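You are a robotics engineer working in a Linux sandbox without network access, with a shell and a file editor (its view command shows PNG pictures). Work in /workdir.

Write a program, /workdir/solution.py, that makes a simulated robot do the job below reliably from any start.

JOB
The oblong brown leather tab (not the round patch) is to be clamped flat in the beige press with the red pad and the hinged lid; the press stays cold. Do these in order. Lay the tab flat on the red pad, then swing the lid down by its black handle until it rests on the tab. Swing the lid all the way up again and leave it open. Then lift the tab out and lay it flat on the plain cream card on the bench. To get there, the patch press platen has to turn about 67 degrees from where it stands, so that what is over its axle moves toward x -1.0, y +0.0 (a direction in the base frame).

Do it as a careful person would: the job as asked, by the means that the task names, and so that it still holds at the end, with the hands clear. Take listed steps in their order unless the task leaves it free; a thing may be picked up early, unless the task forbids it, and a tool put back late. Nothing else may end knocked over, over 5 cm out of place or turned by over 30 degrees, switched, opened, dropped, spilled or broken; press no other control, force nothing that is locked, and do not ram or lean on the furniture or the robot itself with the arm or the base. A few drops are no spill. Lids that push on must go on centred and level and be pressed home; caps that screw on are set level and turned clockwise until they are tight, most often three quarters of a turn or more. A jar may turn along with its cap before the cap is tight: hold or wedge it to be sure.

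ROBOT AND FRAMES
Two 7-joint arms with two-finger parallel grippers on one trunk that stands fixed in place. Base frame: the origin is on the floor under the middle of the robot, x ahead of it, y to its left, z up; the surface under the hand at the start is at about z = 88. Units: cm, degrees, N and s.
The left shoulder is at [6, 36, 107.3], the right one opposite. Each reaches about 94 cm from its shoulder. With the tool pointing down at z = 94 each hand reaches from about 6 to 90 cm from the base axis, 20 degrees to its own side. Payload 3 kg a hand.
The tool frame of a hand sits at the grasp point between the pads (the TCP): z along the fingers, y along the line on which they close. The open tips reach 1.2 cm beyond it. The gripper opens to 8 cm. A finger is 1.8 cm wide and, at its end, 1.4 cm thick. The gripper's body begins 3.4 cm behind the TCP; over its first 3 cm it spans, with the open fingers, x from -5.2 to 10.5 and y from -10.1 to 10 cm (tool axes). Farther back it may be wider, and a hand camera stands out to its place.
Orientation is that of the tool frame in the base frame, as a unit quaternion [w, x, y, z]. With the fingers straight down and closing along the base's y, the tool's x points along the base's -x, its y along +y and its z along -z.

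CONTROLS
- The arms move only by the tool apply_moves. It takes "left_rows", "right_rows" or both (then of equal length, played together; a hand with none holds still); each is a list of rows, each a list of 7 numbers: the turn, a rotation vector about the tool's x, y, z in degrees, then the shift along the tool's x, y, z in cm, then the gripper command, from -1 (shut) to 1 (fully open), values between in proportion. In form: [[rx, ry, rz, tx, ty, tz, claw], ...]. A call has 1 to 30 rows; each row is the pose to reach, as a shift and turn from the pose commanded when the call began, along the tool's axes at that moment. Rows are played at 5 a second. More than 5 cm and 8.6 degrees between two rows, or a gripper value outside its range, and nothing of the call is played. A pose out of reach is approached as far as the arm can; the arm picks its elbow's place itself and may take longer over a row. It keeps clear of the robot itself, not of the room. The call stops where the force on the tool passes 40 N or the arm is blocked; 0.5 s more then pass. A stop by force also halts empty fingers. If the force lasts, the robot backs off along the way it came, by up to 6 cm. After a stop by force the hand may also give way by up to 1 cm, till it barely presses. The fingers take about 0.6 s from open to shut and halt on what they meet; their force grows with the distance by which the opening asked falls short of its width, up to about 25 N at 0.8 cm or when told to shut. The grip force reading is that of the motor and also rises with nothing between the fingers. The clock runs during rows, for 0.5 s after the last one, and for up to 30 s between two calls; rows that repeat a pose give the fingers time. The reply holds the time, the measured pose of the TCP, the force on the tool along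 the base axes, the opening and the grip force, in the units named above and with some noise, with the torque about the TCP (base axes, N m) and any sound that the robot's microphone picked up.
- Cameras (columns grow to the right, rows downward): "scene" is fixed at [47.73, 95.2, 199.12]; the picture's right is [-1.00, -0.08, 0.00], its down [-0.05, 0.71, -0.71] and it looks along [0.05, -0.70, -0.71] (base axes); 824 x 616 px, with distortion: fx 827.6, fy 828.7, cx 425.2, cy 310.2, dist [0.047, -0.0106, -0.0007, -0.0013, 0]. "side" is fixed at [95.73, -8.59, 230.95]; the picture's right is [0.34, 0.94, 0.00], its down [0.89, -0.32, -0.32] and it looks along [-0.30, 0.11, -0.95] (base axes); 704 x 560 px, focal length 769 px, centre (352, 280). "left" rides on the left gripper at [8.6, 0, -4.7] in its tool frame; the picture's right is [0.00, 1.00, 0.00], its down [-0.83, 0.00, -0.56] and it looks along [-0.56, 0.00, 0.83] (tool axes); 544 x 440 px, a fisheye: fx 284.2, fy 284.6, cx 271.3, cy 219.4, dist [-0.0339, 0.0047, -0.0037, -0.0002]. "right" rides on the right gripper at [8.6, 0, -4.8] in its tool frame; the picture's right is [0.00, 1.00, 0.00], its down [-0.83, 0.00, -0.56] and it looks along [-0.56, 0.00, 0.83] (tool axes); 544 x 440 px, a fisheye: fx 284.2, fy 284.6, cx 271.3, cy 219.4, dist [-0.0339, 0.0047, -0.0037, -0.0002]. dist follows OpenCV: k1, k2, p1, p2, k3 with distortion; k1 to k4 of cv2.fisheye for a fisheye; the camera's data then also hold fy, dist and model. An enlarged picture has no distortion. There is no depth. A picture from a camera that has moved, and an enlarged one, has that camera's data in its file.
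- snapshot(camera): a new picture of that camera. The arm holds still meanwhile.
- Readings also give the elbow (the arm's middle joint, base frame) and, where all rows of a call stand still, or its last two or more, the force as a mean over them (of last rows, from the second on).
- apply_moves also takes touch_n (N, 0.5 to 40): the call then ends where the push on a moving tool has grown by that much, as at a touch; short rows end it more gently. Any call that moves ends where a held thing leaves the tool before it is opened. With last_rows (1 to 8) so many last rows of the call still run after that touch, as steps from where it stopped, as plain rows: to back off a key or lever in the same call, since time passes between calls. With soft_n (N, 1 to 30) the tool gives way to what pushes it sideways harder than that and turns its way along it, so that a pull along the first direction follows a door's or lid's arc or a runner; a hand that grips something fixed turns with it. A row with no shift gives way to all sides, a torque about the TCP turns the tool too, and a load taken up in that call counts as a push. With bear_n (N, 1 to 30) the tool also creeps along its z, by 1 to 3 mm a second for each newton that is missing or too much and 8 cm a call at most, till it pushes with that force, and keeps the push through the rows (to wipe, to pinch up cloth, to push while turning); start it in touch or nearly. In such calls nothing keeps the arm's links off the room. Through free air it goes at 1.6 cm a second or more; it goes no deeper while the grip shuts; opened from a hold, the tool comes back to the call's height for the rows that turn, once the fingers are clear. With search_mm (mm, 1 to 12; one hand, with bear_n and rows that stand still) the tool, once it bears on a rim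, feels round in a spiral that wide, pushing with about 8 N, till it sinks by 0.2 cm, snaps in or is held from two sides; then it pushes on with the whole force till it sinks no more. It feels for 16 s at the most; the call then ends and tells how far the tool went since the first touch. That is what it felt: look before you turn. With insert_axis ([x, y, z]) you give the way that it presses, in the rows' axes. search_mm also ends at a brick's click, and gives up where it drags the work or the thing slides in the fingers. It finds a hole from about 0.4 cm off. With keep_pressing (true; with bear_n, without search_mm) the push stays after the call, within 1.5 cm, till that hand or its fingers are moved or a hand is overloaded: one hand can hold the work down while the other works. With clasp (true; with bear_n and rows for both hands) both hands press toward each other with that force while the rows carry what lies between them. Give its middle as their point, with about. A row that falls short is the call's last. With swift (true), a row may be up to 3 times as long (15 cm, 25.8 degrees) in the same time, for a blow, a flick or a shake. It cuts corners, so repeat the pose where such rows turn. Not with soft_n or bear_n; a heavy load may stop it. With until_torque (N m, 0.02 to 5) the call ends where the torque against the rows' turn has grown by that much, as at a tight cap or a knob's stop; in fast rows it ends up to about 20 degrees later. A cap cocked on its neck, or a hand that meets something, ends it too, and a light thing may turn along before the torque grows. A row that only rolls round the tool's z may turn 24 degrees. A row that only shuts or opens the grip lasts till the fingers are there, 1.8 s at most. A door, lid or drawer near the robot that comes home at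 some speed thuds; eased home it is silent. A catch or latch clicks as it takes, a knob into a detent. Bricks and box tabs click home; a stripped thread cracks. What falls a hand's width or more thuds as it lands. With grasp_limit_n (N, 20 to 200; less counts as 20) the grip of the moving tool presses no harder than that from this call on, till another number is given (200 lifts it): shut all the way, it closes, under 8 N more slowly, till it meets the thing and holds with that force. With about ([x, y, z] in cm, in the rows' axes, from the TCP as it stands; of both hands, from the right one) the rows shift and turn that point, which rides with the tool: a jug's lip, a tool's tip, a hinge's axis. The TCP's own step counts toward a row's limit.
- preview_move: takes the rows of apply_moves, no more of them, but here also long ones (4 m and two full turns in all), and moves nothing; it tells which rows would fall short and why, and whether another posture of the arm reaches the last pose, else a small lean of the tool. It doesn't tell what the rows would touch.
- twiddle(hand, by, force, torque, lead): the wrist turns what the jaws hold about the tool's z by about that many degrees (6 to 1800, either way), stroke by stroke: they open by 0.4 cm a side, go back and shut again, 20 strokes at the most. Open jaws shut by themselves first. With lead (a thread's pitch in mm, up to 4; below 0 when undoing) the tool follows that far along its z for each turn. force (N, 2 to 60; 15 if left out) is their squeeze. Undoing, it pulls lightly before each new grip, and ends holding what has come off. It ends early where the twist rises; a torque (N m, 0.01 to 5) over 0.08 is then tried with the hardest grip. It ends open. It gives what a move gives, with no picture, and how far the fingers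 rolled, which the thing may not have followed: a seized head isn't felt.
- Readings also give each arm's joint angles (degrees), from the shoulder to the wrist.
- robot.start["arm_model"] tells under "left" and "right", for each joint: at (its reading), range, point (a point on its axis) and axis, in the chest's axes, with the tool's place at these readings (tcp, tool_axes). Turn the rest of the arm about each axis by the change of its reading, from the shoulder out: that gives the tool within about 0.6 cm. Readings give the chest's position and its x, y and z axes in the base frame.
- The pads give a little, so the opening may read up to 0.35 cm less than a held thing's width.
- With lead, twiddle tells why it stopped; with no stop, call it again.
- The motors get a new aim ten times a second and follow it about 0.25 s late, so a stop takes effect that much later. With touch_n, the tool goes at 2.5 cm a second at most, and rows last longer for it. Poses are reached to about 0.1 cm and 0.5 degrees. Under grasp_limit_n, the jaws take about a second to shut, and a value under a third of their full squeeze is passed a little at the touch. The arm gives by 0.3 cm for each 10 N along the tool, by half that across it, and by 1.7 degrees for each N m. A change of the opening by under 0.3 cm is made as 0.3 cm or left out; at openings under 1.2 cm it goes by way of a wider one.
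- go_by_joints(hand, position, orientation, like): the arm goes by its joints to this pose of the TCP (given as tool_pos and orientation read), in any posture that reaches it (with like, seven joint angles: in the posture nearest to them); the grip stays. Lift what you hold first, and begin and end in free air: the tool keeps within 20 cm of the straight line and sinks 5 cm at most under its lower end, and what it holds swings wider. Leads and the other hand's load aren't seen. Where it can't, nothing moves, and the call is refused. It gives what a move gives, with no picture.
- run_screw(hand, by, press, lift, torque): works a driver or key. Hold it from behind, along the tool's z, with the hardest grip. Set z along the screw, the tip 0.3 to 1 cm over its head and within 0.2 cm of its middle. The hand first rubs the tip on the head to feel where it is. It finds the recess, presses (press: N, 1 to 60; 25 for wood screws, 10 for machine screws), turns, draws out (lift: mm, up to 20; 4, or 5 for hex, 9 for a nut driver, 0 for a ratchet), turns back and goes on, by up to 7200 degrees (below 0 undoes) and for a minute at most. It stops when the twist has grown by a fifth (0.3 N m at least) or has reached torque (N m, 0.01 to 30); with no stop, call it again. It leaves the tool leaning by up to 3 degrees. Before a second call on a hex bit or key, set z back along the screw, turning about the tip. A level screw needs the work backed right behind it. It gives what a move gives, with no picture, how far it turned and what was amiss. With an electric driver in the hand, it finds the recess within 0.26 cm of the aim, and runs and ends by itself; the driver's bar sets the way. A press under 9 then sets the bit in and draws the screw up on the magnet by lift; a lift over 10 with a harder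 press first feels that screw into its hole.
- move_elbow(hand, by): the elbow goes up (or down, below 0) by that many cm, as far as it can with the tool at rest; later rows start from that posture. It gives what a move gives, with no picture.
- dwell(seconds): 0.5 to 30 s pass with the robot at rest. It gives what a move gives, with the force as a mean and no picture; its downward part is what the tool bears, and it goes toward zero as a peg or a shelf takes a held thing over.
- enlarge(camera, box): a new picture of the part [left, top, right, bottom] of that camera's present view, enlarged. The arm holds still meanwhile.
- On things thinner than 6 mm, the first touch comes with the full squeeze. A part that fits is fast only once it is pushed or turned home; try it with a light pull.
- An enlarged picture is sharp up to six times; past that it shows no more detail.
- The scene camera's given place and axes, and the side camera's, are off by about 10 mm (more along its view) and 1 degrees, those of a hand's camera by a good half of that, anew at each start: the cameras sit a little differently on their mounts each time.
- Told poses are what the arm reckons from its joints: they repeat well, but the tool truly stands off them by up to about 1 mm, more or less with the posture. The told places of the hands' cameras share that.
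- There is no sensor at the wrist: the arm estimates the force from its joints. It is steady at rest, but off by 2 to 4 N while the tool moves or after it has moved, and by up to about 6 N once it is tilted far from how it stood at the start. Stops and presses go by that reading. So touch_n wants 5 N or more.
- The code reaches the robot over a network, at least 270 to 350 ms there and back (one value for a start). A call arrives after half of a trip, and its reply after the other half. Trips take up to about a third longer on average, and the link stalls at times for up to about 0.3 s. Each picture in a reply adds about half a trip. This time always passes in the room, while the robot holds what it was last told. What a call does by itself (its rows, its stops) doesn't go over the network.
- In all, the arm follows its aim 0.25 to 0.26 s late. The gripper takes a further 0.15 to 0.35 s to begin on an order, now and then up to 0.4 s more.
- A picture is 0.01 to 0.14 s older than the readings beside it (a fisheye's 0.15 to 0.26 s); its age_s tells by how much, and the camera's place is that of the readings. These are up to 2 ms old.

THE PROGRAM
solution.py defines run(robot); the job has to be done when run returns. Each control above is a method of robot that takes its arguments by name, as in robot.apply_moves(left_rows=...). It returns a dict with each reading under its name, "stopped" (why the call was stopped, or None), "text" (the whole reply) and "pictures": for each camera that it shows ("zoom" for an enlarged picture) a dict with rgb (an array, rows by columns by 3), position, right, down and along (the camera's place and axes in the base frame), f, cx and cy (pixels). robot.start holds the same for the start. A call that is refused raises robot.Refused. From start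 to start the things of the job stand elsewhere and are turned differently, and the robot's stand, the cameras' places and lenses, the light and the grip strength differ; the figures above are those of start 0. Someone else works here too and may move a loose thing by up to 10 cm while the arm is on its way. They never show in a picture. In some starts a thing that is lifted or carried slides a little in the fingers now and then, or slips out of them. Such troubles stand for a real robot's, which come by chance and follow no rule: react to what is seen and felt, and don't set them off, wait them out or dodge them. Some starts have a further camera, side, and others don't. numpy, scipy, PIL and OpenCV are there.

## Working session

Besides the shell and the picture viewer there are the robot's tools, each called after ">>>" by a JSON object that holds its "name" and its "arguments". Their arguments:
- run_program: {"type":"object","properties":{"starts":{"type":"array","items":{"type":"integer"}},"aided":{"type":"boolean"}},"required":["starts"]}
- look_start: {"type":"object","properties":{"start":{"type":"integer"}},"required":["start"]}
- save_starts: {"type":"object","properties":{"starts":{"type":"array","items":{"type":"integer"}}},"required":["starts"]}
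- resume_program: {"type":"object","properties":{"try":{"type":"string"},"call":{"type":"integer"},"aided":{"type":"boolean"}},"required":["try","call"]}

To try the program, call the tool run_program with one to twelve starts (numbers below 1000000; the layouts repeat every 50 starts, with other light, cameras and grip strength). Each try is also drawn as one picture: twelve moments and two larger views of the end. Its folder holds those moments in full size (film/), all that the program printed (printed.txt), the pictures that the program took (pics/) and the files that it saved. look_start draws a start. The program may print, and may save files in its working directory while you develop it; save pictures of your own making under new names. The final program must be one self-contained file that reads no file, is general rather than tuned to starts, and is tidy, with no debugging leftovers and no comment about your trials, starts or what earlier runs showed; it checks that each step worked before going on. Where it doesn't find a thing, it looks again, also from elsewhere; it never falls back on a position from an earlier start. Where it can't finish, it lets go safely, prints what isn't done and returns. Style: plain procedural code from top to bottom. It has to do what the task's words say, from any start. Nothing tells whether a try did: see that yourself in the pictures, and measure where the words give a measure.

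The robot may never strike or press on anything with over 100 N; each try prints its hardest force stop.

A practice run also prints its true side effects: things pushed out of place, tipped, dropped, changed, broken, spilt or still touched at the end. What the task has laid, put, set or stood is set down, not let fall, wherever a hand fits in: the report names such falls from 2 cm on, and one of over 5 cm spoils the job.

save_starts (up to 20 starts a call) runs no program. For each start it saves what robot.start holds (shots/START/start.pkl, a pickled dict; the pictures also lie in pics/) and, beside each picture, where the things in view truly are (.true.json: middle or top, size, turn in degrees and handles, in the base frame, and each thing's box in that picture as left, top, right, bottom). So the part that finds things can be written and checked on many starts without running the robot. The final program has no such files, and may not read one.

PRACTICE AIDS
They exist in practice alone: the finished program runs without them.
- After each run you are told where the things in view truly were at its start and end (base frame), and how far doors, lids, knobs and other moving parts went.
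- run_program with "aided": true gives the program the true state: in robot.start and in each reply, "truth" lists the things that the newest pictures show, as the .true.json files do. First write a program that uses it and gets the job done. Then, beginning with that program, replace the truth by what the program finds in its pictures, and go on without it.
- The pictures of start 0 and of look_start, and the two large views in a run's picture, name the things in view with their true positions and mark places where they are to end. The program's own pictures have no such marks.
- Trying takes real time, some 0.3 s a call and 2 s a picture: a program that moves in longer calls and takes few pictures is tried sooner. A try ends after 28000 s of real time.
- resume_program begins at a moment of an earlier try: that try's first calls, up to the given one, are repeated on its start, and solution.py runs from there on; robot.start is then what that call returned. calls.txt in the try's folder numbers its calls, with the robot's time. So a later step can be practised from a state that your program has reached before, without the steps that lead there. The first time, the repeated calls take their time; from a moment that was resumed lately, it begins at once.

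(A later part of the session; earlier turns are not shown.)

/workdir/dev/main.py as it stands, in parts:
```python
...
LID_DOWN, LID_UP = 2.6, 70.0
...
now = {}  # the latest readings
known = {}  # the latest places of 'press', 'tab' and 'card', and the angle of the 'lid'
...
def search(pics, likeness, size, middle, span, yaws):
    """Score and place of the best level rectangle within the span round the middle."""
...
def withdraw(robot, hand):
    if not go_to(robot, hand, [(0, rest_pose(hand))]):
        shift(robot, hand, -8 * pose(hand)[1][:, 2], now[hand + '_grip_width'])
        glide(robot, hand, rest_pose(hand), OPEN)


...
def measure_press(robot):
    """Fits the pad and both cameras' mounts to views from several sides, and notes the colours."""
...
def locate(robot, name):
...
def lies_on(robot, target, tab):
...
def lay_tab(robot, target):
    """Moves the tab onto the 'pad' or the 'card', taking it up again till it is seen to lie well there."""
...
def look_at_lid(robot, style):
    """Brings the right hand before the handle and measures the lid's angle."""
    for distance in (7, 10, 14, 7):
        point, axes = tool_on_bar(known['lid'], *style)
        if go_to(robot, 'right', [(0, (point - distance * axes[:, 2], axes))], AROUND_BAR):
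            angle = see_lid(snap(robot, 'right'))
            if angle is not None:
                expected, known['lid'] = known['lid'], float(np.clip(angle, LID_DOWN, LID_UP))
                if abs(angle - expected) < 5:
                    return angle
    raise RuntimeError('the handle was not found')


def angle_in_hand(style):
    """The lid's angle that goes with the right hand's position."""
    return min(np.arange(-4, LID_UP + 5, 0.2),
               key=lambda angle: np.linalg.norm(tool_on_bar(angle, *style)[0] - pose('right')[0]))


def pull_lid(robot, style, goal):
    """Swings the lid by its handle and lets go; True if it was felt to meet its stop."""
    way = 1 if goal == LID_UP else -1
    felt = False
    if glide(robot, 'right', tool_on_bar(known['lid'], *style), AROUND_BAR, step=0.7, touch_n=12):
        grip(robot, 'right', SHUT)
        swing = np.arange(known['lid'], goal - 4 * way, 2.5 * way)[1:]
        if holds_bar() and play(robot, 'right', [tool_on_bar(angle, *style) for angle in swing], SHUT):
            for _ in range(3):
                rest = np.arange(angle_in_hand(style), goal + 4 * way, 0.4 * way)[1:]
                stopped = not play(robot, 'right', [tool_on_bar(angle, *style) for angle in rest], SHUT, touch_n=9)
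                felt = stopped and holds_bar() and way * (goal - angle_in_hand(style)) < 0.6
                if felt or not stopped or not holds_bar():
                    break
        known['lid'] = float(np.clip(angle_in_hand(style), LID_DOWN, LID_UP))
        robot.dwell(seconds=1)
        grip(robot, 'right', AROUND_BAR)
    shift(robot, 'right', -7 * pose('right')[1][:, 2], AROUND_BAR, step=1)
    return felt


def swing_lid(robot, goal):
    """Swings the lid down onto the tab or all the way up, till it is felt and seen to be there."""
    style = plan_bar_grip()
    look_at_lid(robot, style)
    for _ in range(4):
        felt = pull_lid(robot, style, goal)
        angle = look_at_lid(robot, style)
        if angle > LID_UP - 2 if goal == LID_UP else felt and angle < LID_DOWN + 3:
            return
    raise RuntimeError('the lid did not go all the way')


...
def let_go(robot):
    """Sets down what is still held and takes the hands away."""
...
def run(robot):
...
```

>>> {"name": "run_program", "arguments": {"starts": [359,721,772,823,874,927,981,1032,1084,1135], "aided": true}}

```text
start 359: the program ran to its end; ended at 246 s after 161 calls; force stops 0; side effects: none; picture: runs/022_start359/film.png
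truly, at the start (base frame, cm): leather tab middle [47.8, 3.0, 88.2], turned 46.0 degrees; patch press pad top [77.0, -2.9, 93.2], turned -90.0 degrees; patch press platen middle [81.9, -2.9, 107.8], turned to 69.6 degrees (shut 0.0, open 70.0); laundry card middle [59.0, 27.9, 88.0], turned -142.0 degrees
truly, at the end (base frame, cm): leather tab middle [59.1, 28.0, 88.3], turned 39.0 degrees; patch press pad top [77.0, -2.9, 93.2], turned -90.0 degrees; patch press platen middle [82.0, -2.9, 107.8], turned to 69.9 degrees (shut 0.0, open 70.0); laundry card middle [59.0, 27.9, 88.0], turned -142.0 degrees
truly, parts that move: patch press platen turns from 0 (shut) to 70 (open) degrees: 69.6 at the start, 2.5 to 70 on the way, 69.9 at the end; patch press heat dial turns from 0 (shut) to 180 (open) degrees: 0 at the start, 0 to 0 on the way, 0 at the end; kitchen scale tare button slides from 0 (shut) to 2 (open) mm: -0 at the start, -0 to -0 on the way, -0 at the end; eyelet press lever turns from 0 (shut) to 28 (open) degrees: -0 at the start, -0 to -0 on the way, -0 at the end; battery tester test button slides from 0 (shut) to 3 (open) mm: -0 at the start, -0 to -0 on the way, -0 at the end; label printer print button slides from 0 (shut) to 3 (open) mm: -0 at the start, -0 to -0 on the way, -0 at the end; yarn winder turning plate turns from 0 (shut) to 360 (open) degrees: -0 at the start, -0 to -0 on the way, -0 at the end; yarn winder crank turns from 0 (shut) to 360 (open) degrees: -0 at the start, -0 to -0 on the way, -0 at the end
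The tab was clamped and lies on the card; the press is open.
t 246.2 picks 2 pulls 2 slides 0 lost 0 unseen 0

start 721: the program ran to its end; ended at 256 s after 162 calls; force stops 0; side effects: none; picture: runs/022_start721/film.png
truly, at the start (base frame, cm): leather tab middle [54.4, 9.3, 88.2], turned -169.0 degrees; patch press pad top [77.0, -7.8, 93.2], turned -90.0 degrees; patch press platen middle [81.9, -7.8, 107.8], turned to 69.6 degrees (shut 0.0, open 70.0); laundry card middle [42.3, -0.8, 88.0], turned -73.0 degrees
truly, at the end (base frame, cm): leather tab middle [42.1, -0.6, 88.3], turned 107.0 degrees; patch press pad top [77.0, -7.8, 93.2], turned -90.0 degrees; patch press platen middle [82.0, -7.8, 107.8], turned to 70.0 degrees (shut 0.0, open 70.0); laundry card middle [42.3, -0.8, 88.0], turned -73.0 degrees
truly, parts that move: patch press platen turns from 0 (shut) to 70 (open) degrees: 69.6 at the start, 2.5 to 70 on the way, 70 at the end; patch press heat dial turns from 0 (shut) to 180 (open) degrees: 0 at the start, 0 to 0 on the way, 0 at the end; kitchen scale tare button slides from 0 (shut) to 2 (open) mm: -0 at the start, -0 to -0 on the way, -0 at the end; eyelet press lever turns from 0 (shut) to 28 (open) degrees: -0 at the start, -0 to -0 on the way, -0 at the end; yarn winder turning plate turns from 0 (shut) to 360 (open) degrees: -0 at the start, -0 to -0 on the way, -0 at the end; label printer print button slides from 0 (shut) to 3 (open) mm: -0 at the start, -0 to -0 on the way, -0 at the end; yarn winder crank turns from 0 (shut) to 360 (open) degrees: -0 at the start, -0 to -0 on the way, -0 at the end
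The tab was clamped and lies on the card; the press is open.
t 256.0 picks 2 pulls 2 slides 0 lost 0 unseen 0

start 772: the program ran to its end; ended at 258 s after 164 calls; force stops 0; side effects: none; picture: runs/022_start772/film.png
truly, at the start (base frame, cm): leather tab middle [54.3, 19.8, 88.2], turned -135.0 degrees; patch press pad top [77.0, -7.8, 93.2], turned -90.0 degrees; patch press platen middle [81.9, -7.8, 107.8], turned to 69.6 degrees (shut 0.0, open 70.0); laundry card middle [38.5, 11.1, 88.0], turned 31.0 degrees
truly, at the end (base frame, cm): leather tab middle [38.6, 11.2, 88.3], turned -149.0 degrees; patch press pad top [77.0, -7.8, 93.2], turned -90.0 degrees; patch press platen middle [82.0, -7.8, 107.8], turned to 69.9 degrees (shut 0.0, open 70.0); laundry card middle [38.5, 11.1, 88.0], turned 31.0 degrees
truly, parts that move: patch press platen turns from 0 (shut) to 70 (open) degrees: 69.6 at the start, 2.5 to 70 on the way, 69.9 at the end; patch press heat dial turns from 0 (shut) to 180 (open) degrees: 0 at the start, 0 to 0 on the way, 0 at the end; kitchen scale tare button slides from 0 (shut) to 2 (open) mm: -0 at the start, -0 to -0 on the way, -0 at the end; eyelet press lever turns from 0 (shut) to 28 (open) degrees: -0 at the start, -0 to -0 on the way, -0 at the end; battery tester test button slides from 0 (shut) to 3 (open) mm: -0 at the start, -0 to -0 on the way, -0 at the end; yarn winder turning plate turns from 0 (shut) to 360 (open) degrees: -0 at the start, -0 to -0 on the way, -0 at the end; label printer print button slides from 0 (shut) to 3 (open) mm: -0 at the start, -0 to -0 on the way, -0 at the end; yarn winder crank turns from 0 (shut) to 360 (open) degrees: -0 at the start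, -0 to -0 on the way, -0 at the end
The tab was clamped and lies on the card; the press is open.
t 257.5 picks 2 pulls 2 slides 0 lost 0 unseen 0

start 823: the program ran to its end; ended at 268 s after 176 calls; force stops 0; side effects: none; picture: runs/022_start823/film.png
truly, at the start (base frame, cm): leather tab middle [45.4, -0.1, 88.2], turned -142.0 degrees; patch press pad top [77.0, -2.9, 93.2], turned -90.0 degrees; patch press platen middle [81.9, -2.9, 107.8], turned to 69.6 degrees (shut 0.0, open 70.0); laundry card middle [51.6, 37.8, 88.0], turned -86.0 degrees
truly, at the end (base frame, cm): leather tab middle [51.5, 37.9, 88.3], turned -86.0 degrees; patch press pad top [77.0, -2.9, 93.2], turned -90.0 degrees; patch press platen middle [82.0, -2.9, 107.8], turned to 69.9 degrees (shut 0.0, open 70.0); laundry card middle [51.6, 37.8, 88.0], turned -86.0 degrees
truly, parts that move: patch press platen turns from 0 (shut) to 70 (open) degrees: 69.6 at the start, 2.4 to 70 on the way, 69.9 at the end; patch press heat dial turns from 0 (shut) to 180 (open) degrees: 0 at the start, 0 to 0 on the way, 0 at the end; kitchen scale tare button slides from 0 (shut) to 2 (open) mm: -0 at the start, -0 to -0 on the way, -0 at the end; eyelet press lever turns from 0 (shut) to 28 (open) degrees: -0 at the start, -0 to -0 on the way, -0 at the end; battery tester test button slides from 0 (shut) to 3 (open) mm: -0 at the start, -0 to -0 on the way, -0 at the end; label printer print button slides from 0 (shut) to 3 (open) mm: -0 at the start, -0 to -0 on the way, -0 at the end; yarn winder turning plate turns from 0 (shut) to 360 (open) degrees: -0 at the start, -0 to -0 on the way, -0 at the end; yarn winder crank turns from 0 (shut) to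 360 (open) degrees: -0 at the start, -0 to -0 on the way, -0 at the end
The tab was clamped and lies on the card; the press is open.
t 268.0 picks 3 pulls 2 slides 0 lost 0 unseen 0

start 874: the program ran to its end; ended at 282 s after 177 calls; force stops 0; side effects: none; picture: runs/022_start874/film.png
truly, at the start (base frame, cm): leather tab middle [44.6, 8.6, 88.2], turned -18.0 degrees; patch press pad top [77.0, -7.9, 93.2], turned -90.0 degrees; patch press platen middle [81.9, -7.9, 107.8], turned to 69.6 degrees (shut 0.0, open 70.0); laundry card middle [44.7, 24.3, 88.0], turned 145.0 degrees
truly, at the end (base frame, cm): leather tab middle [44.6, 24.4, 88.3], turned -35.0 degrees; patch press pad top [77.0, -7.9, 93.2], turned -90.0 degrees; patch press platen middle [82.0, -7.9, 107.8], turned to 69.9 degrees (shut 0.0, open 70.0); laundry card middle [44.7, 24.3, 88.0], turned 145.0 degrees
truly, parts that move: patch press platen turns from 0 (shut) to 70 (open) degrees: 69.6 at the start, 2.5 to 70 on the way, 69.9 at the end; patch press heat dial turns from 0 (shut) to 180 (open) degrees: 0 at the start, 0 to 0 on the way, 0 at the end; kitchen scale tare button slides from 0 (shut) to 2 (open) mm: -0 at the start, -0 to -0 on the way, -0 at the end; eyelet press lever turns from 0 (shut) to 28 (open) degrees: -0 at the start, -0 to -0 on the way, -0 at the end; battery tester test button slides from 0 (shut) to 3 (open) mm: -0 at the start, -0 to -0 on the way, -0 at the end; yarn winder turning plate turns from 0 (shut) to 360 (open) degrees: -0 at the start, -0 to -0 on the way, -0 at the end; label printer print button slides from 0 (shut) to 3 (open) mm: -0 at the start, -0 to -0 on the way, -0 at the end; yarn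 winder crank turns from 0 (shut) to 360 (open) degrees: -0 at the start, -0 to -0 on the way, -0 at the end
The tab was clamped and lies on the card; the press is open.
t 281.7 picks 3 pulls 2 slides 0 lost 0 unseen 0

start 927: the program ran to its end; ended at 314 s after 208 calls; force stops 0; side effects: none; picture: runs/022_start927/film.png
truly, at the start (base frame, cm): leather tab middle [42.5, 11.4, 88.2], turned -168.0 degrees; patch press pad top [82.0, -7.9, 93.2], turned -90.0 degrees; patch press platen middle [86.9, -7.9, 107.8], turned to 69.6 degrees (shut 0.0, open 70.0); laundry card middle [48.8, 25.6, 88.0], turned -48.0 degrees
truly, at the end (base frame, cm): leather tab middle [48.6, 25.5, 88.3], turned -48.0 degrees; patch press pad top [82.0, -7.9, 93.2], turned -90.0 degrees; patch press platen middle [87.0, -7.9, 107.8], turned to 69.8 degrees (shut 0.0, open 70.0); laundry card middle [48.8, 25.6, 88.0], turned -48.0 degrees
truly, parts that move: patch press platen turns from 0 (shut) to 70 (open) degrees: 69.6 at the start, 2.4 to 70 on the way, 69.8 at the end; patch press heat dial turns from 0 (shut) to 180 (open) degrees: 0 at the start, 0 to 0 on the way, 0 at the end; kitchen scale tare button slides from 0 (shut) to 2 (open) mm: -0 at the start, -0 to -0 on the way, -0 at the end; eyelet press lever turns from 0 (shut) to 28 (open) degrees: -0 at the start, -0 to -0 on the way, -0 at the end; battery tester test button slides from 0 (shut) to 3 (open) mm: -0 at the start, -0 to -0 on the way, -0 at the end; yarn winder turning plate turns from 0 (shut) to 360 (open) degrees: -0 at the start, -0 to -0 on the way, -0 at the end; label printer print button slides from 0 (shut) to 3 (open) mm: -0 at the start, -0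 to -0 on the way, -0 at the end; yarn winder crank turns from 0 (shut) to 360 (open) degrees: -0 at the start, -0 to -0 on the way, -0 at the end
The tab was clamped and lies on the card; the press is open.
t 313.4 picks 4 pulls 2 slides 0 lost 2 unseen 0

start 981: the program ran to its end; ended at 254 s after 161 calls; force stops 0; side effects: none; picture: runs/022_start981/film.png
truly, at the start (base frame, cm): leather tab middle [51.1, 3.1, 88.2], turned 177.0 degrees; patch press pad top [77.0, -7.9, 93.2], turned -90.0 degrees; patch press platen middle [81.9, -7.9, 107.8], turned to 69.6 degrees (shut 0.0, open 70.0); laundry card middle [49.8, 15.5, 88.0], turned 62.0 degrees
truly, at the end (base frame, cm): leather tab middle [49.8, 15.6, 88.3], turned 62.0 degrees; patch press pad top [77.0, -7.9, 93.2], turned -90.0 degrees; patch press platen middle [82.0, -7.9, 107.8], turned to 69.9 degrees (shut 0.0, open 70.0); laundry card middle [49.8, 15.5, 88.0], turned 62.0 degrees
truly, parts that move: patch press platen turns from 0 (shut) to 70 (open) degrees: 69.6 at the start, 2.5 to 70 on the way, 69.9 at the end; patch press heat dial turns from 0 (shut) to 180 (open) degrees: 0 at the start, 0 to 0 on the way, 0 at the end; kitchen scale tare button slides from 0 (shut) to 2 (open) mm: -0 at the start, -0 to -0 on the way, -0 at the end; eyelet press lever turns from 0 (shut) to 28 (open) degrees: -0 at the start, -0 to -0 on the way, -0 at the end; yarn winder turning plate turns from 0 (shut) to 360 (open) degrees: -0 at the start, -0 to -0 on the way, -0 at the end; label printer print button slides from 0 (shut) to 3 (open) mm: -0 at the start, -0 to -0 on the way, -0 at the end; yarn winder crank turns from 0 (shut) to 360 (open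) degrees: -0 at the start, -0 to -0 on the way, -0 at the end; battery tester test button slides from 0 (shut) to 3 (open) mm: -0 at the start, -0 to -0 on the way, -0 at the end
The tab was clamped and lies on the card; the press is open.
t 253.7 picks 2 pulls 2 slides 0 lost 0 unseen 0

start 1032: the program ran to its end; ended at 271 s after 175 calls; force stops 0; side effects: none; picture: runs/022_start1032/film.png
truly, at the start (base frame, cm): leather tab middle [47.5, -14.6, 88.2], turned -122.0 degrees; patch press pad top [77.0, -12.9, 93.2], turned -90.0 degrees; patch press platen middle [81.9, -12.9, 107.8], turned to 69.6 degrees (shut 0.0, open 70.0); laundry card middle [56.6, 24.9, 88.0], turned -33.0 degrees
truly, at the end (base frame, cm): leather tab middle [56.5, 24.9, 88.3], turned -32.0 degrees; patch press pad top [77.0, -12.9, 93.2], turned -90.0 degrees; patch press platen middle [82.0, -12.9, 107.8], turned to 69.9 degrees (shut 0.0, open 70.0); laundry card middle [56.6, 24.9, 88.0], turned -33.0 degrees
truly, parts that move: patch press platen turns from 0 (shut) to 70 (open) degrees: 69.6 at the start, 2.5 to 70 on the way, 69.9 at the end; patch press heat dial turns from 0 (shut) to 180 (open) degrees: 0 at the start, 0 to 0 on the way, 0 at the end; kitchen scale tare button slides from 0 (shut) to 2 (open) mm: -0 at the start, -0 to -0 on the way, -0 at the end; eyelet press lever turns from 0 (shut) to 28 (open) degrees: -0 at the start, -0 to -0 on the way, -0 at the end; battery tester test button slides from 0 (shut) to 3 (open) mm: -0 at the start, -0 to -0 on the way, -0 at the end; label printer print button slides from 0 (shut) to 3 (open) mm: -0 at the start, -0 to -0 on the way, -0 at the end; yarn winder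 turning plate turns from 0 (shut) to 360 (open) degrees: -0 at the start, -0 to -0 on the way, -0 at the end; yarn winder crank turns from 0 (shut) to 360 (open) degrees: -0 at the start, -0 to -0 on the way, -0 at the end
The tab was clamped and lies on the card; the press is open.
t 271.0 picks 3 pulls 2 slides 0 lost 0 unseen 0

start 1084: the program ran to its end; ended at 287 s after 185 calls; force stops 0; side effects: none; picture: runs/022_start1084/film.png
truly, at the start (base frame, cm): leather tab middle [40.1, 9.5, 88.2], turned 41.0 degrees; patch press pad top [77.0, -2.9, 93.2], turned -90.0 degrees; patch press platen middle [81.9, -2.9, 107.8], turned to 69.6 degrees (shut 0.0, open 70.0); laundry card middle [55.8, 30.7, 88.0], turned 111.0 degrees
truly, at the end (base frame, cm): leather tab middle [55.8, 30.6, 88.3], turned 111.0 degrees; patch press pad top [77.0, -2.9, 93.2], turned -90.0 degrees; patch press platen middle [82.0, -2.9, 107.8], turned to 69.9 degrees (shut 0.0, open 70.0); laundry card middle [55.8, 30.7, 88.0], turned 111.0 degrees
truly, parts that move: patch press platen turns from 0 (shut) to 70 (open) degrees: 69.6 at the start, 2.4 to 70 on the way, 69.9 at the end; patch press heat dial turns from 0 (shut) to 180 (open) degrees: 0 at the start, 0 to 0 on the way, 0 at the end; kitchen scale tare button slides from 0 (shut) to 2 (open) mm: -0 at the start, -0 to -0 on the way, -0 at the end; eyelet press lever turns from 0 (shut) to 28 (open) degrees: -0 at the start, -0 to -0 on the way, -0 at the end; battery tester test button slides from 0 (shut) to 3 (open) mm: -0 at the start, -0 to -0 on the way, -0 at the end; label printer print button slides from 0 (shut) to 3 (open) mm: -0 at the start, -0 to -0 on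 the way, -0 at the end; yarn winder turning plate turns from 0 (shut) to 360 (open) degrees: -0 at the start, -0 to -0 on the way, -0 at the end; yarn winder crank turns from 0 (shut) to 360 (open) degrees: -0 at the start, -0 to -0 on the way, -0 at the end
The tab was clamped and lies on the card; the press is open.
t 287.2 picks 3 pulls 2 slides 0 lost 1 unseen 0

start 1135: the program ran to its end; ended at 279 s after 184 calls; force stops 0; side effects: none; picture: runs/022_start1135/film.png
truly, at the start (base frame, cm): leather tab middle [50.5, -4.4, 88.2], turned -54.0 degrees; patch press pad top [77.0, -7.9, 93.2], turned -90.0 degrees; patch press platen middle [81.9, -7.9, 107.8], turned to 69.6 degrees (shut 0.0, open 70.0); laundry card middle [59.2, 40.2, 88.0], turned 93.0 degrees; patch press heat dial middle [65.5, -13.9, 93.6], turned to 0.0 degrees (shut 0.0, open 180.0)
truly, at the end (base frame, cm): leather tab middle [59.2, 40.3, 88.3], turned -87.0 degrees; patch press pad top [77.0, -7.9, 93.2], turned -90.0 degrees; patch press platen middle [82.0, -7.9, 107.8], turned to 70.0 degrees (shut 0.0, open 70.0); laundry card middle [59.2, 40.2, 88.0], turned 93.0 degrees
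truly, parts that move: patch press platen turns from 0 (shut) to 70 (open) degrees: 69.6 at the start, 2.4 to 70 on the way, 70 at the end; patch press heat dial turns from 0 (shut) to 180 (open) degrees: 0 at the start, 0 to 0 on the way, 0 at the end; kitchen scale tare button slides from 0 (shut) to 2 (open) mm: -0 at the start, -0 to -0 on the way, -0 at the end; eyelet press lever turns from 0 (shut) to 28 (open) degrees: -0 at the start, -0 to -0 on the way, -0 at the end; battery tester test button slides from 0 (shut) to 3 (open) mm: -0 at the start, -0 to -0 on the way, -0 at the end; label printer print button slides from 0 (shut) to 3 (open) mm: -0 at the start, -0 to -0 on the way, -0 at the end; yarn winder turning plate turns from 0 (shut) to 360 (open) degrees: -0 at the start, -0 to -0 on the way, -0 at the end; yarn winder crank turns from 0 (shut) to 360 (open) degrees: -0 at the start, -0 to -0 on the way, -0 at the end
The tab was clamped and lies on the card; the press is open.
t 278.4 picks 3 pulls 2 slides 0 lost 1 unseen 0
```

```bash
cd /workdir && cat dev/mkres.py; cat dev/lg.sh; sed -n 125,135p runs/021_start359/calls.txt | cut -c1-150; python3 dev/audit.py 022 | cut -c1-260
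```

```text
# mkres.py run 'python body' : solution.py that restores what the run knew at its last picture and then runs the body
import sys,pickle,numpy as np
S=pickle.load(open(f'runs/{sys.argv[1]}/shots.pkl','rb'));s=S[int(sys.argv[3]) if len(sys.argv)>3 else -1]
lit=lambda d:'{'+', '.join(f"{k!r}: "+(f"np.array({np.asarray(v).tolist()})" if np.ndim(v) else repr(float(v))) for k,v in d.items())+'}'
body='\n'.join('    '+l for l in sys.argv[2].strip('\n').split('\n'))
open('solution.py','w').write(open('dev/main.py').read()+f"\n\ndef run(robot):\n    now.update(robot.start); known.update({lit(s['known'])}); mount.update({lit(s['mount'])}); tones.update({lit(s['tones'])})\n{body}\n"+open('dev/harness.py').read())
#!/bin/bash
# lg.sh run from-pattern count
grep -v '^search' runs/$1/log.txt | sed 's/ | tab/|/; s/ card \[.*//; s/ommanded pose now lies on the row.s line/STOP/; s/e held thing left the tool; the commande/LOST/' | grep -m1 -A$3 -E "$2" | cut -c1-${4:-175}
125 197.0 s preview_move
126 199.4 s apply_moves
127 200.7 s dwell
128 201.0 s snapshot
129 203.0 s apply_moves
130 204.3 s dwell
131 204.7 s snapshot
132 205.3 s preview_move
133 207.1 s apply_moves
134 208.4 s dwell
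135 208.7 s snapshot
022_start1032 Fl5 Fr12 pick(27,0) pad+ re0.74@90 pull+ pull+ pickNONE@129 pick(27,0) card+
022_start1084 Fl4 Fr11 pick(27,0) pad+ re0.65@91 pull+ pull+ pick(27,0) LOST@139 card- pick(27,0) card+
022_start1135 Fl10 Fr12 pick(27,0) LOST@67 pad- F10@87 pick(27,0) pad+ re0.65@114 pull+ pull+ pick(27,0) card+
022_start359 Fl2 Fr13 pick(27,0) pad+ pull+ pull+ pick(27,0) card+
022_start721 Fl6 Fr12 pick(27,0) pad+ re0.71@91 pull+ pull+ pick(27,0) card+
022_start772 Fl3 Fr12 pick(27,2.4) pad+ re0.68@91 pull+ pull+ pick(27,0) card+
022_start823 Fl4 Fr10 pickNONE@57 pick(27,0) pad+ re0.69@106 pull+ pull+ pick(27,0) card+
022_start874 Fl4 Fr11 pickNONE@58 pick(27,0) pad+ re0.68@107 pull+ pull+ pick(27,0) card+
022_start927 Fl3 Fr10 pick(27,0) LOST@66 pad- pick(27,0) LOST@90 pad- pick(27,0) pad+ re0.79@138 pull+ pull+ pick(27,0) card+
022_start981 Fl4 Fr13 pick(27,0) pad+ re0.75@91 pull+ pull+ pick(27,0) card+
```

```bash
cd /workdir && python3 dev/mkres.py 021_start359 'lay_tab(robot, "card"); withdraw(robot, "left")' 23 && tail -n 75 solution.py | head -8 | cut -c1-200
```

```text
    to_do = ['lay the tab on the pad', 'swing the lid down', 'swing the lid up', 'lay the tab on the card']
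    try:
        measure_press(robot)
        locate(robot, 'card')
        lay_tab(robot, 'pad')
        to_do.pop(0)
        withdraw(robot, 'left')
        swing_lid(robot, LID_DOWN)
```

>>> {"name": "resume_program", "arguments": {"try": "021_start359", "call": 131, "aided": true}}

```text
start 359: the program ran to its end; ended at 294 s after 61 calls; force stops 0; side effects: none; picture: runs/023_start359/film.png
truly, at the start (base frame, cm): leather tab middle [47.8, 3.0, 88.2], turned 46.0 degrees; patch press pad top [77.0, -2.9, 93.2], turned -90.0 degrees; patch press platen middle [81.9, -2.9, 107.8], turned to 69.6 degrees (shut 0.0, open 70.0); laundry card middle [59.0, 27.9, 88.0], turned -142.0 degrees
truly, at the end (base frame, cm): leather tab middle [59.0, 28.1, 88.3], turned 38.0 degrees; patch press pad top [77.0, -2.9, 93.2], turned -90.0 degrees; patch press platen middle [82.0, -2.9, 107.8], turned to 69.8 degrees (shut 0.0, open 70.0); laundry card middle [59.0, 27.9, 88.0], turned -142.0 degrees
truly, parts that move: patch press platen turns from 0 (shut) to 70 (open) degrees: 69.6 at the start, 2.5 to 70 on the way, 69.8 at the end; patch press heat dial turns from 0 (shut) to 180 (open) degrees: 0 at the start, 0 to 0 on the way, 0 at the end; kitchen scale tare button slides from 0 (shut) to 2 (open) mm: -0 at the start, -0 to -0 on the way, -0 at the end; eyelet press lever turns from 0 (shut) to 28 (open) degrees: -0 at the start, -0 to -0 on the way, -0 at the end; battery tester test button slides from 0 (shut) to 3 (open) mm: -0 at the start, -0 to -0 on the way, -0 at the end; label printer print button slides from 0 (shut) to 3 (open) mm: -0 at the start, -0 to -0 on the way, -0 at the end; yarn winder turning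 plate turns from 0 (shut) to 360 (open) degrees: -0 at the start, -0 to -0 on the way, -0 at the end; yarn winder crank turns from 0 (shut) to 360 (open) degrees: -0 at the start, -0 to -0 on the way, -0 at the end
t 293.9 picks 2 pulls 0 slides 1 lost 0 unseen 0
```

```bash
cd /workdir && bash dev/lg.sh 023_start359 'locate tab' 42 200
```

```text
locate tab -> [ 80.58   0.97  93.46 157.57  -0.     0.  ] (0.7s)
choose  -> None (0.0s)
choose  -> (array([78. ,  2. , 95.1]), array([ 0., 31., -0.]), '', 10) (0.1s)
   #10 t217.3 l n10  [78.08, 1.96, 96.35] e0.12 F [0.6, -1.0, 1.0] w 0.0 q [39, 40, -15, 87, -11, 27, 38] | [80.6, 0.9, 93.4] y157.0 t0 lid 70.0
   #11 t218.3 l n1  [78.01, 2.14, 96.02] e0.10 F [0.1, -1.4, 1.0] w 0.0 q [39, 41, -16, 87, -11, 26, 38] | [80.6, 0.9, 93.4] y157.0 t0 lid 70.0
   #13 t223.4 l n12 T [77.97, 2.0, 95.21] e0.38 F [-1.3, -1.2, 0.4] w 0.0 q [39, 41, -15, 87, -11, 26, 38] STOP| [80.6, 0.9, 93.4] y157.0 t0 lid 70.0
touch_down dz 0.08 -> True (0.0s)
   #14 t225.2 l n5  [77.98, 1.99, 95.21] e0.01 F [-3.3, 0.3, 7.5] w 0.0 q [39, 41, -15, 87, -11, 26, 38] | [80.6, 0.9, 93.4] y157.0 t0 lid 69.9
   #15 t228.3 l n11  [71.57, -0.71, 95.21] e0.13 F [1.5, -0.5, 7.3] w 0.0 q [47, 35, -20, 99, -15, 22, 46] | [75.4, -1.5, 93.4] y159.0 t0 lid 69.9
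   #16 t229.6 l n2  [69.89, -0.77, 97.25] e0.54 F [-1.0, -1.4, 0.4] w 0.0 q [49, 30, -20, 102, -16, 24, 47] | [75.3, -1.6, 93.4] y159.0 t0 lid 69.9
slide_clear  -> None (1.0s)
pick_up  -> None (1.0s)
choose  -> (array([ 70.3,  -0.9, 108.9]), array([-14.,  18.,   0.]), '', 4) (0.0s)
   #18 t231.7 l n4  [70.27, -0.84, 108.89] e0.03 F [-1.1, -0.8, -0.1] w 7.98 q [37, 25, -8, 87, -2, 51, 18] | [75.3, -1.6, 93.4] y159.0 t0 lid 69.9
   #20 snap 2
choose  -> (array([ 68.6,   3.5, 113.6]), array([-44.,  18.,  -0.]), '', 5) (0.0s)
   #22 t235.8 l n5  [68.63, 3.52, 113.62] e0.05 F [0.3, -1.0, 1.3] w 7.98 q [27, 17, -1, 92, 7, 54, -21] | [75.3, -1.6, 93.4] y159.0 t0 lid 69.9
   #24 snap 3
fit  -> (array([1., 1.]), array([ 75.35,  -1.63,  93.24, 158.74,  -0.64,  -1.76])) (0.0s)
fit  -> (array([1., 1.]), array([ 75.21,  -1.59,  93.46, 158.85,  -0.  ,  -0.  ])) (0.0s)
look_closely tab -> [ 75.21  -1.59  93.46 158.85  -0.    -0.  ] (0.6s)
locate tab -> [ 75.21  -1.59  93.46 158.85  -0.    -0.  ] (0.6s)
choose  -> (array([75.2, -1.6, 94.6]), array([-21.,  27.,   0.]), (27, 0), 5) (0.0s)
   #26 t240.2 l n5  [69.22, -1.53, 104.66] e0.07 F [-0.3, -0.7, 0.7] w 6.48 q [37, 23, -7, 100, -4, 30, 14] | [75.3, -1.6, 93.4] y159.0 t0 lid 69.9
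   #28 snap 4
fit  -> (array([1.]), array([ 75.22,  -1.57,  93.46, 338.95,   0.  ,  -0.  ])) (0.0s)
   #29 t243.8 l n5  [75.24, -1.62, 97.16] e0.07 F [-0.8, -1.1, 0.5] w 6.48 q [33, 37, -5, 88, -1, 28, 10] | [75.3, -1.6, 93.4] y159.0 t0 lid 69.9
   #31 snap 5
fit  -> (array([1.]), array([ 75.17,  -1.58,  93.46, 338.92,   0.  ,  -0.  ])) (0.0s)
close_in  -> True (0.1s)
   #32 t246.8 l n2  [75.2, -1.52, 95.39] e0.14 F [-0.1, -0.8, 1.4] w 6.48 q [33, 39, -6, 89, -2, 25, 10] | [75.3, -1.6, 93.4] y159.0 t0 lid 69.9
   #34 t251.2 l n11 T [75.27, -1.65, 94.69] e0.38 F [-1.0, -0.2, 4.9] w 6.48 q [33, 39, -5, 89, -2, 25, 10] | [75.3, -1.6, 93.4] y159.0 t0 lid 69.9
touch_down dz 0.07 -> True (0.0s)
   #35 t253.4 l n2  [75.26, -1.61, 94.69] e0.04 F [-1.4, -1.4, 5.7] w 3.88 q [33, 39, -5, 89, -2, 25, 10] | [75.3, -1.6, 93.5] y159.0 t0 lid 69.8
   #36 t254.7 l n1  [75.19, -1.61, 95.78] e0.42 F [0.1, -1.5, -1.0] w 3.88 q [33, 38, -5, 89, -2, 26, 10] | [75.2, -1.6, 94.6] y159.0 t0 lid 69.8
pick_up  -> (27, 0) (0.2s)
choose  -> (array([58.9, 28. , 89.5]), array([-141.,   27.,    0.]), '', 26) (0.1s)
   #38 t260.4 l n23  [58.31, 23.35, 96.58] e0.12 F [0.1, -1.9, -0.2] w 3.86 q [0, 12, 6, 120, 27, 62, -128] | [58.3, 23.3, 95.3] y61.0 t0 lid 69.8
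   #39 t261.8 l n3  [58.87, 27.99, 96.52] e0.06 F [-0.6, 0.0, 0.4] w 3.86 q [1, 16, 2, 112, 18, 74, -147] | [58.8, 28.0, 95.3] y38.0 t0 lid 69.8
   #41 snap 6
fit  -> (array([1.]), array([59.06, 28.08, 88.06, 38.54,  0.  ,  0.  ])) (0.0s)
shows_card  -> True (0.0s)
choose  -> (array([59.1, 28.1, 89.5]), array([-141.,   27.,   -0.]), '', 2) (0.0s)
```

```bash
cd /workdir && python3 - <<'E'
import glob,re
for f in sorted(glob.glob('runs/02[12]_*/log.txt')+glob.glob('runs/016_*/log.txt')):
    L=open(f).read().split('\n');last=None;out=[]
    for l in L:
        m=re.search(r' lid (-?[\d.]+)',l)
        if m:last=float(m.group(1))
        m=re.match(r'see_lid\s+-> (\S+)',l)
        if m:out.append(f"{float(m.group(1)):.1f}/{last}" if m.group(1)!='None' else 'None')
    print(f[5:-8],' '.join(out))
E
```

```text
016_start14 69.7/69.6 2.8/2.9 2.9/2.9 69.1/69.0
016_start25 69.3/69.6 2.1/2.8 2.3/2.8 69.7/70.0
016_start26 69.6/69.6 3.3/2.9 3.3/2.9 70.1/70.0
016_start28 69.7/69.6 3.0/2.9 3.0/2.9 70.2/70.0
016_start30 69.5/69.6 2.9/2.9 2.8/2.9 69.0/69.0
016_start33 69.7/69.6 3.3/2.9 3.2/2.9 70.1/70.0
016_start4 69.6/69.6 3.2/2.9 3.1/2.9 70.1/70.0
016_start41 70.1/69.6 3.6/2.9 3.6/2.9 70.5/69.8
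016_start45 69.4/69.5 3.0/2.9 2.8/2.9 69.9/70.0
016_start47 69.6/69.6 3.2/2.9 3.0/2.9 70.0/70.0
016_start49 69.5/69.6 2.9/2.9 2.9/2.9 69.9/70.0
016_start6 69.7/69.6 3.3/2.9 3.2/2.9 70.2/70.0
021_start101 69.7/69.6 3.0/2.9 3.0/2.9 70.1/70.0
021_start152 69.7/69.6 3.1/2.9 3.3/2.9 70.2/70.0
021_start205 69.8/69.6 3.2/2.9 3.3/2.9 70.3/70.0
021_start257 69.5/69.6 2.7/2.9 2.8/2.9 69.9/70.0
021_start308 69.7/69.6 2.9/3.0 2.9/3.0 70.1/70.0
021_start359 69.4/69.6 2.7/2.9 2.7/2.9 69.9/70.0
021_start410 69.7/69.6 3.3/2.9 3.4/2.9 70.1/70.0
021_start461 69.3/69.6 2.5/2.9 2.5/2.9 69.7/70.0
021_start513 69.5/69.6 2.8/3.0 2.8/3.0 70.0/70.0
021_start568 69.5/69.6 2.8/3.0 2.9/3.0 69.8/70.0
021_start619 69.7/69.6 2.9/2.9 2.8/2.9 70.1/70.0
021_start670 69.7/69.6 3.2/2.9 3.2/2.9 70.2/70.0
022_start1032 69.5/69.6 2.8/2.9 2.8/2.9 69.9/70.0
022_start1084 69.6/69.6 3.1/2.9 3.1/2.9 69.9/70.0
022_start1135 69.5/69.5 3.0/2.9 3.2/2.9 70.1/70.0
022_start359 69.4/69.6 2.9/2.9 2.8/2.9 70.0/70.0
022_start721 69.5/69.6 3.1/2.9 2.9/2.9 70.0/70.0
022_start772 69.4/69.6 2.8/2.9 2.8/2.9 69.8/70.0
022_start823 69.6/69.6 2.6/2.9 2.6/2.9 69.8/70.0
022_start874 69.5/69.6 2.9/2.9 2.9/2.9 70.0/70.0
022_start927 69.7/69.6 3.1/2.9 3.2/2.9 70.0/69.9
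022_start981 69.4/69.6 3.0/2.9 3.0/2.9 69.9/70.0
```

```bash
cd /workdir && python3 - <<'E'
s=open('dev/main.py').read()
s=s.replace("float(np.clip(angle, LID_DOWN, LID_UP))","float(np.clip(angle, 0, LID_UP))")
s=s.replace("float(np.clip(angle_in_hand(style), LID_DOWN, LID_UP))","float(np.clip(angle_in_hand(style), 0, LID_UP))")
s=s.replace('''"""Swings the lid down onto the tab or all the way up, till it is felt and seen to be there."""''','''"""Swings the lid down or all the way up, till it is felt and seen to be there; gives its angle."""''')
s=s.replace("""else felt and angle < LID_DOWN + 3:
            return
""","""else felt and angle < LID_DOWN + 3:
            return angle
""")
s=s[:s.index("def run(robot):")]+'''def run(robot):
    known.clear()
    now.update(robot.start)
    steps = ['lay the tab on the pad', 'swing the lid down onto it', 'swing the lid up', 'lay the tab on the card']
    done = 0
    try:
        measure_press(robot)
        locate(robot, 'card')
        for _ in range(3):
            lay_tab(robot, 'pad')
            done = 1
            withdraw(robot, 'left')
            rests_on_tab = swing_lid(robot, LID_DOWN) > LID_DOWN / 2
            done = 2
            swing_lid(robot, LID_UP)
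            withdraw(robot, 'right')
            done = 3 if rests_on_tab or lies_on(robot, 'pad', locate(robot, 'tab')) else 0
            if done:
                break
        else:
            raise RuntimeError('the tab did not stay under the lid')
        lay_tab(robot, 'card')
        withdraw(robot, 'left')
        print('The tab was clamped and lies on the card; the press is open.')
    except (RuntimeError, robot.Refused) as trouble:
        print(f'Stopped because {trouble}. Not done: {", ".join(steps[done:])}.')
        let_go(robot)
'''
open('dev/main.py','w').write(s)
E
grep -n -m3 -B3 -A1 'locate card\|locate tab' runs/022_start721/log.txt | cut -c1-120; grep -n 'snap' runs/022_start721/log.txt | sed -n 7,13p
```

```text
41-fit  -> (array([0.76, 0.66]), array([ 42.35,  -0.53,  88.02, 106.66,   0.  ,   0.  ])) (0.0s)
42-shows_card  -> True (0.0s)
43-look_closely card -> [ 42.35  -0.53  88.02 106.66   0.     0.  ] (0.6s)
44:locate card -> [ 42.35  -0.53  88.02 106.66   0.     0.  ] (1.0s)
45-search  -> (np.float32(0.70590246), array([54.55,  9.47, 88.37, 12.  ,  0.  ,  0.  ])) (0.3s)
--
57-fit  -> (array([0.93, 0.97]), array([54.46,  9.52, 87.84, 10.84,  0.91, -0.2 ])) (0.1s)
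58-fit  -> (array([0.79, 0.98]), array([54.53,  9.59, 88.22, 11.02, -0.  ,  0.  ])) (0.1s)
59-look_closely tab -> [54.53  9.59 88.22 11.02 -0.    0.  ] (0.9s)
60:locate tab -> [54.53  9.59 88.22 11.02 -0.    0.  ] (1.9s)
61-choose  -> (array([54.5,  9.6, 89.4]), array([11., 27.,  0.]), (27, 0), 28) (0.1s)
--
94-fit  -> (array([1., 1.]), array([ 75.61,  -7.83,  93.29, 160.16,  -0.18,  -4.36])) (0.0s)
95-fit  -> (array([1.  , 0.98]), array([ 75.54,  -7.76,  93.42, 160.39,  -0.  ,  -0.  ])) (0.0s)
96-look_closely tab -> [ 75.54  -7.76  93.42 160.39  -0.    -0.  ] (0.6s)
97:locate tab -> [ 75.54  -7.76  93.42 160.39  -0.    -0.  ] (0.6s)
98-lies_on  -> True (0.0s)
27:   #32 snap 6
30:   #36 snap 7
36:   #40 snap 8
39:   #44 snap 9
50:   #48 snap 10
53:   #52 snap 11
64:   #57 snap 12
```

```bash
cd /workdir && python3 dev/mkres.py 022_start721 '
for k in range(3):
    if k: lay_tab(robot, "pad")
    withdraw(robot, "left")
    a = swing_lid(robot, LID_DOWN)
    b = swing_lid(robot, LID_UP)
    withdraw(robot, "right")
    print(k, a, b)
    if a > LID_DOWN / 2 or lies_on(robot, "pad", locate(robot, "tab")): break
lay_tab(robot, "card"); withdraw(robot, "left")
' 11
```

```text
(no output)
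```

>>> {"name": "resume_program", "arguments": {"try": "022_start721", "call": 52, "aided": true}}

```text
start 721: the program ran to its end; ended at 164 s after 48 calls; force stops 0; side effects: none; picture: runs/024_start721/film.png
truly, at the start (base frame, cm): leather tab middle [54.4, 9.3, 88.2], turned -169.0 degrees; patch press pad top [77.0, -7.8, 93.2], turned -90.0 degrees; patch press platen middle [81.9, -7.8, 107.8], turned to 69.6 degrees (shut 0.0, open 70.0); laundry card middle [42.3, -0.8, 88.0], turned -73.0 degrees
truly, at the end (base frame, cm): leather tab middle [54.4, 9.3, 88.2], turned -169.0 degrees; patch press pad top [77.0, -7.8, 93.2], turned -90.0 degrees; patch press platen middle [77.0, -7.8, 95.2], turned to -0.0 degrees (shut 0.0, open 70.0); laundry card middle [42.3, -0.8, 88.0], turned -73.0 degrees; patch press heat dial middle [65.5, -13.8, 93.6], turned to 0.0 degrees (shut 0.0, open 180.0); patch press middle [77.0, -7.8, 92.5], turned -90.0 degrees; kitchen scale middle [71.7, -32.0, 88.9], turned -90.0 degrees; iron-on patch middle [50.0, -25.0, 88.1], turned 90.0 degrees; kitchen scale tare button middle [63.1, -37.5, 89.9], slid to -0.0 (shut 0.0, open 0.2); eyelet press lever middle [90.5, 17.0, 100.5], turned to -0.0 degrees (shut 0.0, open 28.0); yarn core middle [99.2, -31.0, 96.5], turned -90.0 degrees; yarn winder turning plate middle [99.2, -31.0, 91.8], turned to -0.0 degrees (shut 0.0, open 360.0); patch press cord middle [106.1, -9.3, 94.1]; eyelet press middle [92.2, 17.0, 93.5], turned -90.0 degrees; yarn winder middle [98.7, -34.0, 95.1], turned -90.0 degrees
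truly, parts that move: patch press platen turns from 0 (shut) to 70 (open) degrees: 69.6 at the start, -0 to 69.6 on the way, -0 at the end; patch press heat dial turns from 0 (shut) to 180 (open) degrees: 0 at the start, 0 to 0 on the way, 0 at the end; kitchen scale tare button slides from 0 (shut) to 2 (open) mm: -0 at the start, -0 to -0 on the way, -0 at the end; eyelet press lever turns from 0 (shut) to 28 (open) degrees: -0 at the start, -0 to -0 on the way, -0 at the end; yarn winder turning plate turns from 0 (shut) to 360 (open) degrees: -0 at the start, -0 to -0 on the way, -0 at the end
Traceback (most recent call last):
  File "solution.py", line 968, in run
    _run(_P(robot))
    ~~~~^^^^^^^^^^^
  File "solution.py", line 915, in run
    a = swing_lid(robot, LID_DOWN)
  File "solution.py", line 954, in f
    try: r = g(*a, **k)
             ~^^^^^^^^^
  File "solution.py", line 862, in swing_lid
    raise RuntimeError('the lid did not go all the way')
RuntimeError: the lid did not go all the way

t 162.0 picks 0 pulls 4 slides 0 lost 0 unseen 0
```

```bash
cd /workdir && bash dev/lg.sh 024_start721 'plan_bar' 32 190
```

```text
plan_bar_grip  -> (20, 15, 0.7) (0.1s)
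choose  -> (array([ 82.4, -11.3, 123.4]), array([-265.,   14.,  -21.]), '', 18) (0.0s)
   #4 t85.3 r n18  [82.36, -11.08, 123.57] e0.27 F [0.5, -0.4, -0.7] w 3.2 q [12, 42, 10, 40, 2, 75, -75] | [54.4, 9.3, 88.2] y-169.0 t0 lid 69.6
   #6 snap 0
see_lid  -> 69.50000000000006 (0.2s)
look_at_lid  -> 69.50000000000006 (0.3s)
   #7 t91.3 r n11 T [84.53, -9.47, 116.96] e0.06 F [-0.7, -0.4, 0.9] w 3.2 q [12, 46, 10, 43, 2, 68, -75] | [54.4, 9.3, 88.2] y-169.0 t0 lid 69.6
   #8 t93.0 r n2  [84.53, -9.49, 116.95] e0.02 F [-1.4, -0.7, 1.0] w 1.78 q [12, 46, 10, 44, 2, 68, -75] | [54.4, 9.3, 88.2] y-169.0 t0 lid 69.4
   #9 t98.4 r n23  [70.86, -9.44, 105.04] e0.11 F [2.0, -2.7, 0.4] w 1.78 q [10, 17, 12, 110, 4, 26, -76] | [54.4, 9.3, 88.2] y-169.0 t0 lid 12.0
   #10 t99.7 r n2  [70.12, -9.4, 102.7] e0.77 F [-4.9, -6.9, -1.8] w 1.78 q [10, 18, 12, 112, 4, 24, -75] | [54.4, 9.3, 88.2] y-169.0 t0 lid 4.5
   #11 t103.6 r n15 T [69.85, -9.4, 101.19] e0.44 F [-5.5, -8.6, 0.4] w 1.78 q [11, 18, 12, 114, 4, 20, -76] | [54.4, 9.3, 88.2] y-169.0 t0 lid -0.0
   dwell [69.85, -9.4, 101.19] [-5.6, -8.4, 0.4] tab [54.4, 9.3, 88.2] y-169.0 t0 lid -0.0
   #13 t107.8 r n2  [69.85, -9.39, 101.18] e0.01 F [0.4, -0.3, 0.7] w 3.19 q [10, 18, 12, 114, 4, 20, -76] | [54.4, 9.3, 88.2] y-169.0 t0 lid -0.0
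   #14 t110.2 r n8  [67.14, -11.0, 107.48] e0.29 F [-0.1, 0.6, 0.0] w 3.19 q [8, 8, 14, 118, 8, 25, -78] | [54.4, 9.3, 88.2] y-169.0 t0 lid -0.0
pull_lid 2.6 -> False (0.1s)
choose  -> (array([ 67. , -11.1, 107.3]), array([-264.,   14.,  -26.]), '', 1) (0.0s)
   #16 t111.7 r n1  [67.1, -11.13, 107.38] e0.07 F [-0.2, 0.2, -0.3] w 3.19 q [8, 8, 14, 118, 8, 26, -78] | [54.4, 9.3, 88.2] y-169.0 t0 lid -0.0
   #18 snap 1
see_lid  -> -0.1999999999999984 (0.2s)
look_at_lid  -> -0.1999999999999984 (0.2s)
   #19 t117.6 r n11 T [69.91, -9.25, 101.16] e0.07 F [-0.4, -0.8, -0.8] w 3.19 q [10, 18, 13, 114, 4, 19, -76] | [54.4, 9.3, 88.2] y-169.0 t0 lid -0.0
   #20 t119.3 r n2  [69.87, -9.26, 101.15] e0.04 F [-1.2, -0.9, -0.7] w 1.78 q [10, 18, 13, 114, 4, 19, -76] | [54.4, 9.3, 88.2] y-169.0 t0 lid -0.0
   #21 t120.8 r n3 T [69.87, -9.26, 101.15] e0.40 F [-1.7, 1.6, 3.7] w 1.78 q [10, 18, 13, 114, 4, 19, -76] | [54.4, 9.3, 88.2] y-169.0 t0 lid -0.0
   dwell [69.88, -9.26, 101.14] [-1.2, 1.4, 3.4] tab [54.4, 9.3, 88.2] y-169.0 t0 lid -0.0
   #23 t124.8 r n2  [69.88, -9.26, 101.14] e0.01 F [-0.1, -0.8, -0.8] w 3.19 q [10, 18, 13, 114, 4, 19, -76] | [54.4, 9.3, 88.2] y-169.0 t0 lid -0.0
   #24 t127.2 r n7  [66.98, -11.18, 106.95] e0.31 F [-0.4, -0.5, -1.0] w 3.19 q [7, 8, 15, 119, 8, 24, -78] | [54.4, 9.3, 88.2] y-169.0 t0 lid -0.0
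pull_lid 2.6 -> False (0.1s)
choose  -> (array([ 67. , -11.1, 107.3]), array([-263.,   14.,  -26.]), '', 1) (0.0s)
   #26 t128.6 r n1  [67.04, -11.1, 107.23] e0.06 F [-1.5, 0.1, -0.9] w 3.19 q [8, 8, 14, 118, 6, 26, -77] | [54.4, 9.3, 88.2] y-169.0 t0 lid -0.0
   #28 snap 2
see_lid  -> 1.7763568394002505e-15 (0.2s)
look_at_lid  -> 1.7763568394002505e-15 (0.2s)
   #29 t134.4 r n10 T [69.92, -9.29, 101.21] e0.08 F [0.3, 1.3, 0.5] w 3.19 q [9, 18, 14, 114, 4, 19, -75] | [54.4, 9.3, 88.2] y-169.0 t0 lid -0.0
```

```bash
cd /workdir && python3 - <<'E'
s=open('dev/main.py').read()
s=s.replace("""        if angle > LID_UP - 2 if goal == LID_UP else felt and angle < LID_DOWN + 3:
""","""        up, down = angle > LID_UP - 2, angle < (LID_DOWN + 3 if felt else LID_DOWN / 2)
        if up if goal == LID_UP else down:
""")
open('dev/main.py','w').write(s)
E
python3 dev/mkres.py 022_start721 '
for k in range(3):
    if k: lay_tab(robot, "pad")
    withdraw(robot, "left")
    a = swing_lid(robot, LID_DOWN)
    b = swing_lid(robot, LID_UP)
    withdraw(robot, "right")
    print(k, a, b)
    if a > LID_DOWN / 2 or lies_on(robot, "pad", locate(robot, "tab")): break
lay_tab(robot, "card"); withdraw(robot, "left")
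' 11
```

```text
(no output)
```

>>> {"name": "resume_program", "arguments": {"try": "022_start721", "call": 52, "aided": true}}

```text
start 721: the program ran to its end; ended at 357 s after 162 calls; force stops 0; side effects: none; picture: runs/025_start721/film.png
truly, at the start (base frame, cm): leather tab middle [54.4, 9.3, 88.2], turned -169.0 degrees; patch press pad top [77.0, -7.8, 93.2], turned -90.0 degrees; patch press platen middle [81.9, -7.8, 107.8], turned to 69.6 degrees (shut 0.0, open 70.0); laundry card middle [42.3, -0.8, 88.0], turned -73.0 degrees
truly, at the end (base frame, cm): leather tab middle [42.1, -0.7, 88.3], turned 107.0 degrees; patch press pad top [77.0, -7.8, 93.2], turned -90.0 degrees; patch press platen middle [82.0, -7.8, 107.8], turned to 69.9 degrees (shut 0.0, open 70.0); laundry card middle [42.3, -0.8, 88.0], turned -73.0 degrees
truly, parts that move: patch press platen turns from 0 (shut) to 70 (open) degrees: 69.6 at the start, -0 to 70 on the way, 69.9 at the end; patch press heat dial turns from 0 (shut) to 180 (open) degrees: 0 at the start, 0 to 0 on the way, 0 at the end; eyelet press lever turns from 0 (shut) to 28 (open) degrees: -0 at the start, -0 to -0 on the way, -0 at the end; yarn winder turning plate turns from 0 (shut) to 360 (open) degrees: -0 at the start, -0 to -0 on the way, -0 at the end; yarn winder crank turns from 0 (shut) to 360 (open) degrees: -0 at the start, -0 to -0 on the way, -0 at the end; kitchen scale tare button slides from 0 (shut) to 2 (open) mm: -0 at the start, -0 to -0 on the way, -0 at the end; label printer print button slides from 0 (shut) to 3 (open) mm: -0 at the start, -0 to -0 on the way, -0 at the end
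0 -0.09999999999999831 69.90000000000006
1 3.0000000000000044 69.90000000000006
t 356.5 picks 2 pulls 4 slides 0 lost 0 unseen 0
```

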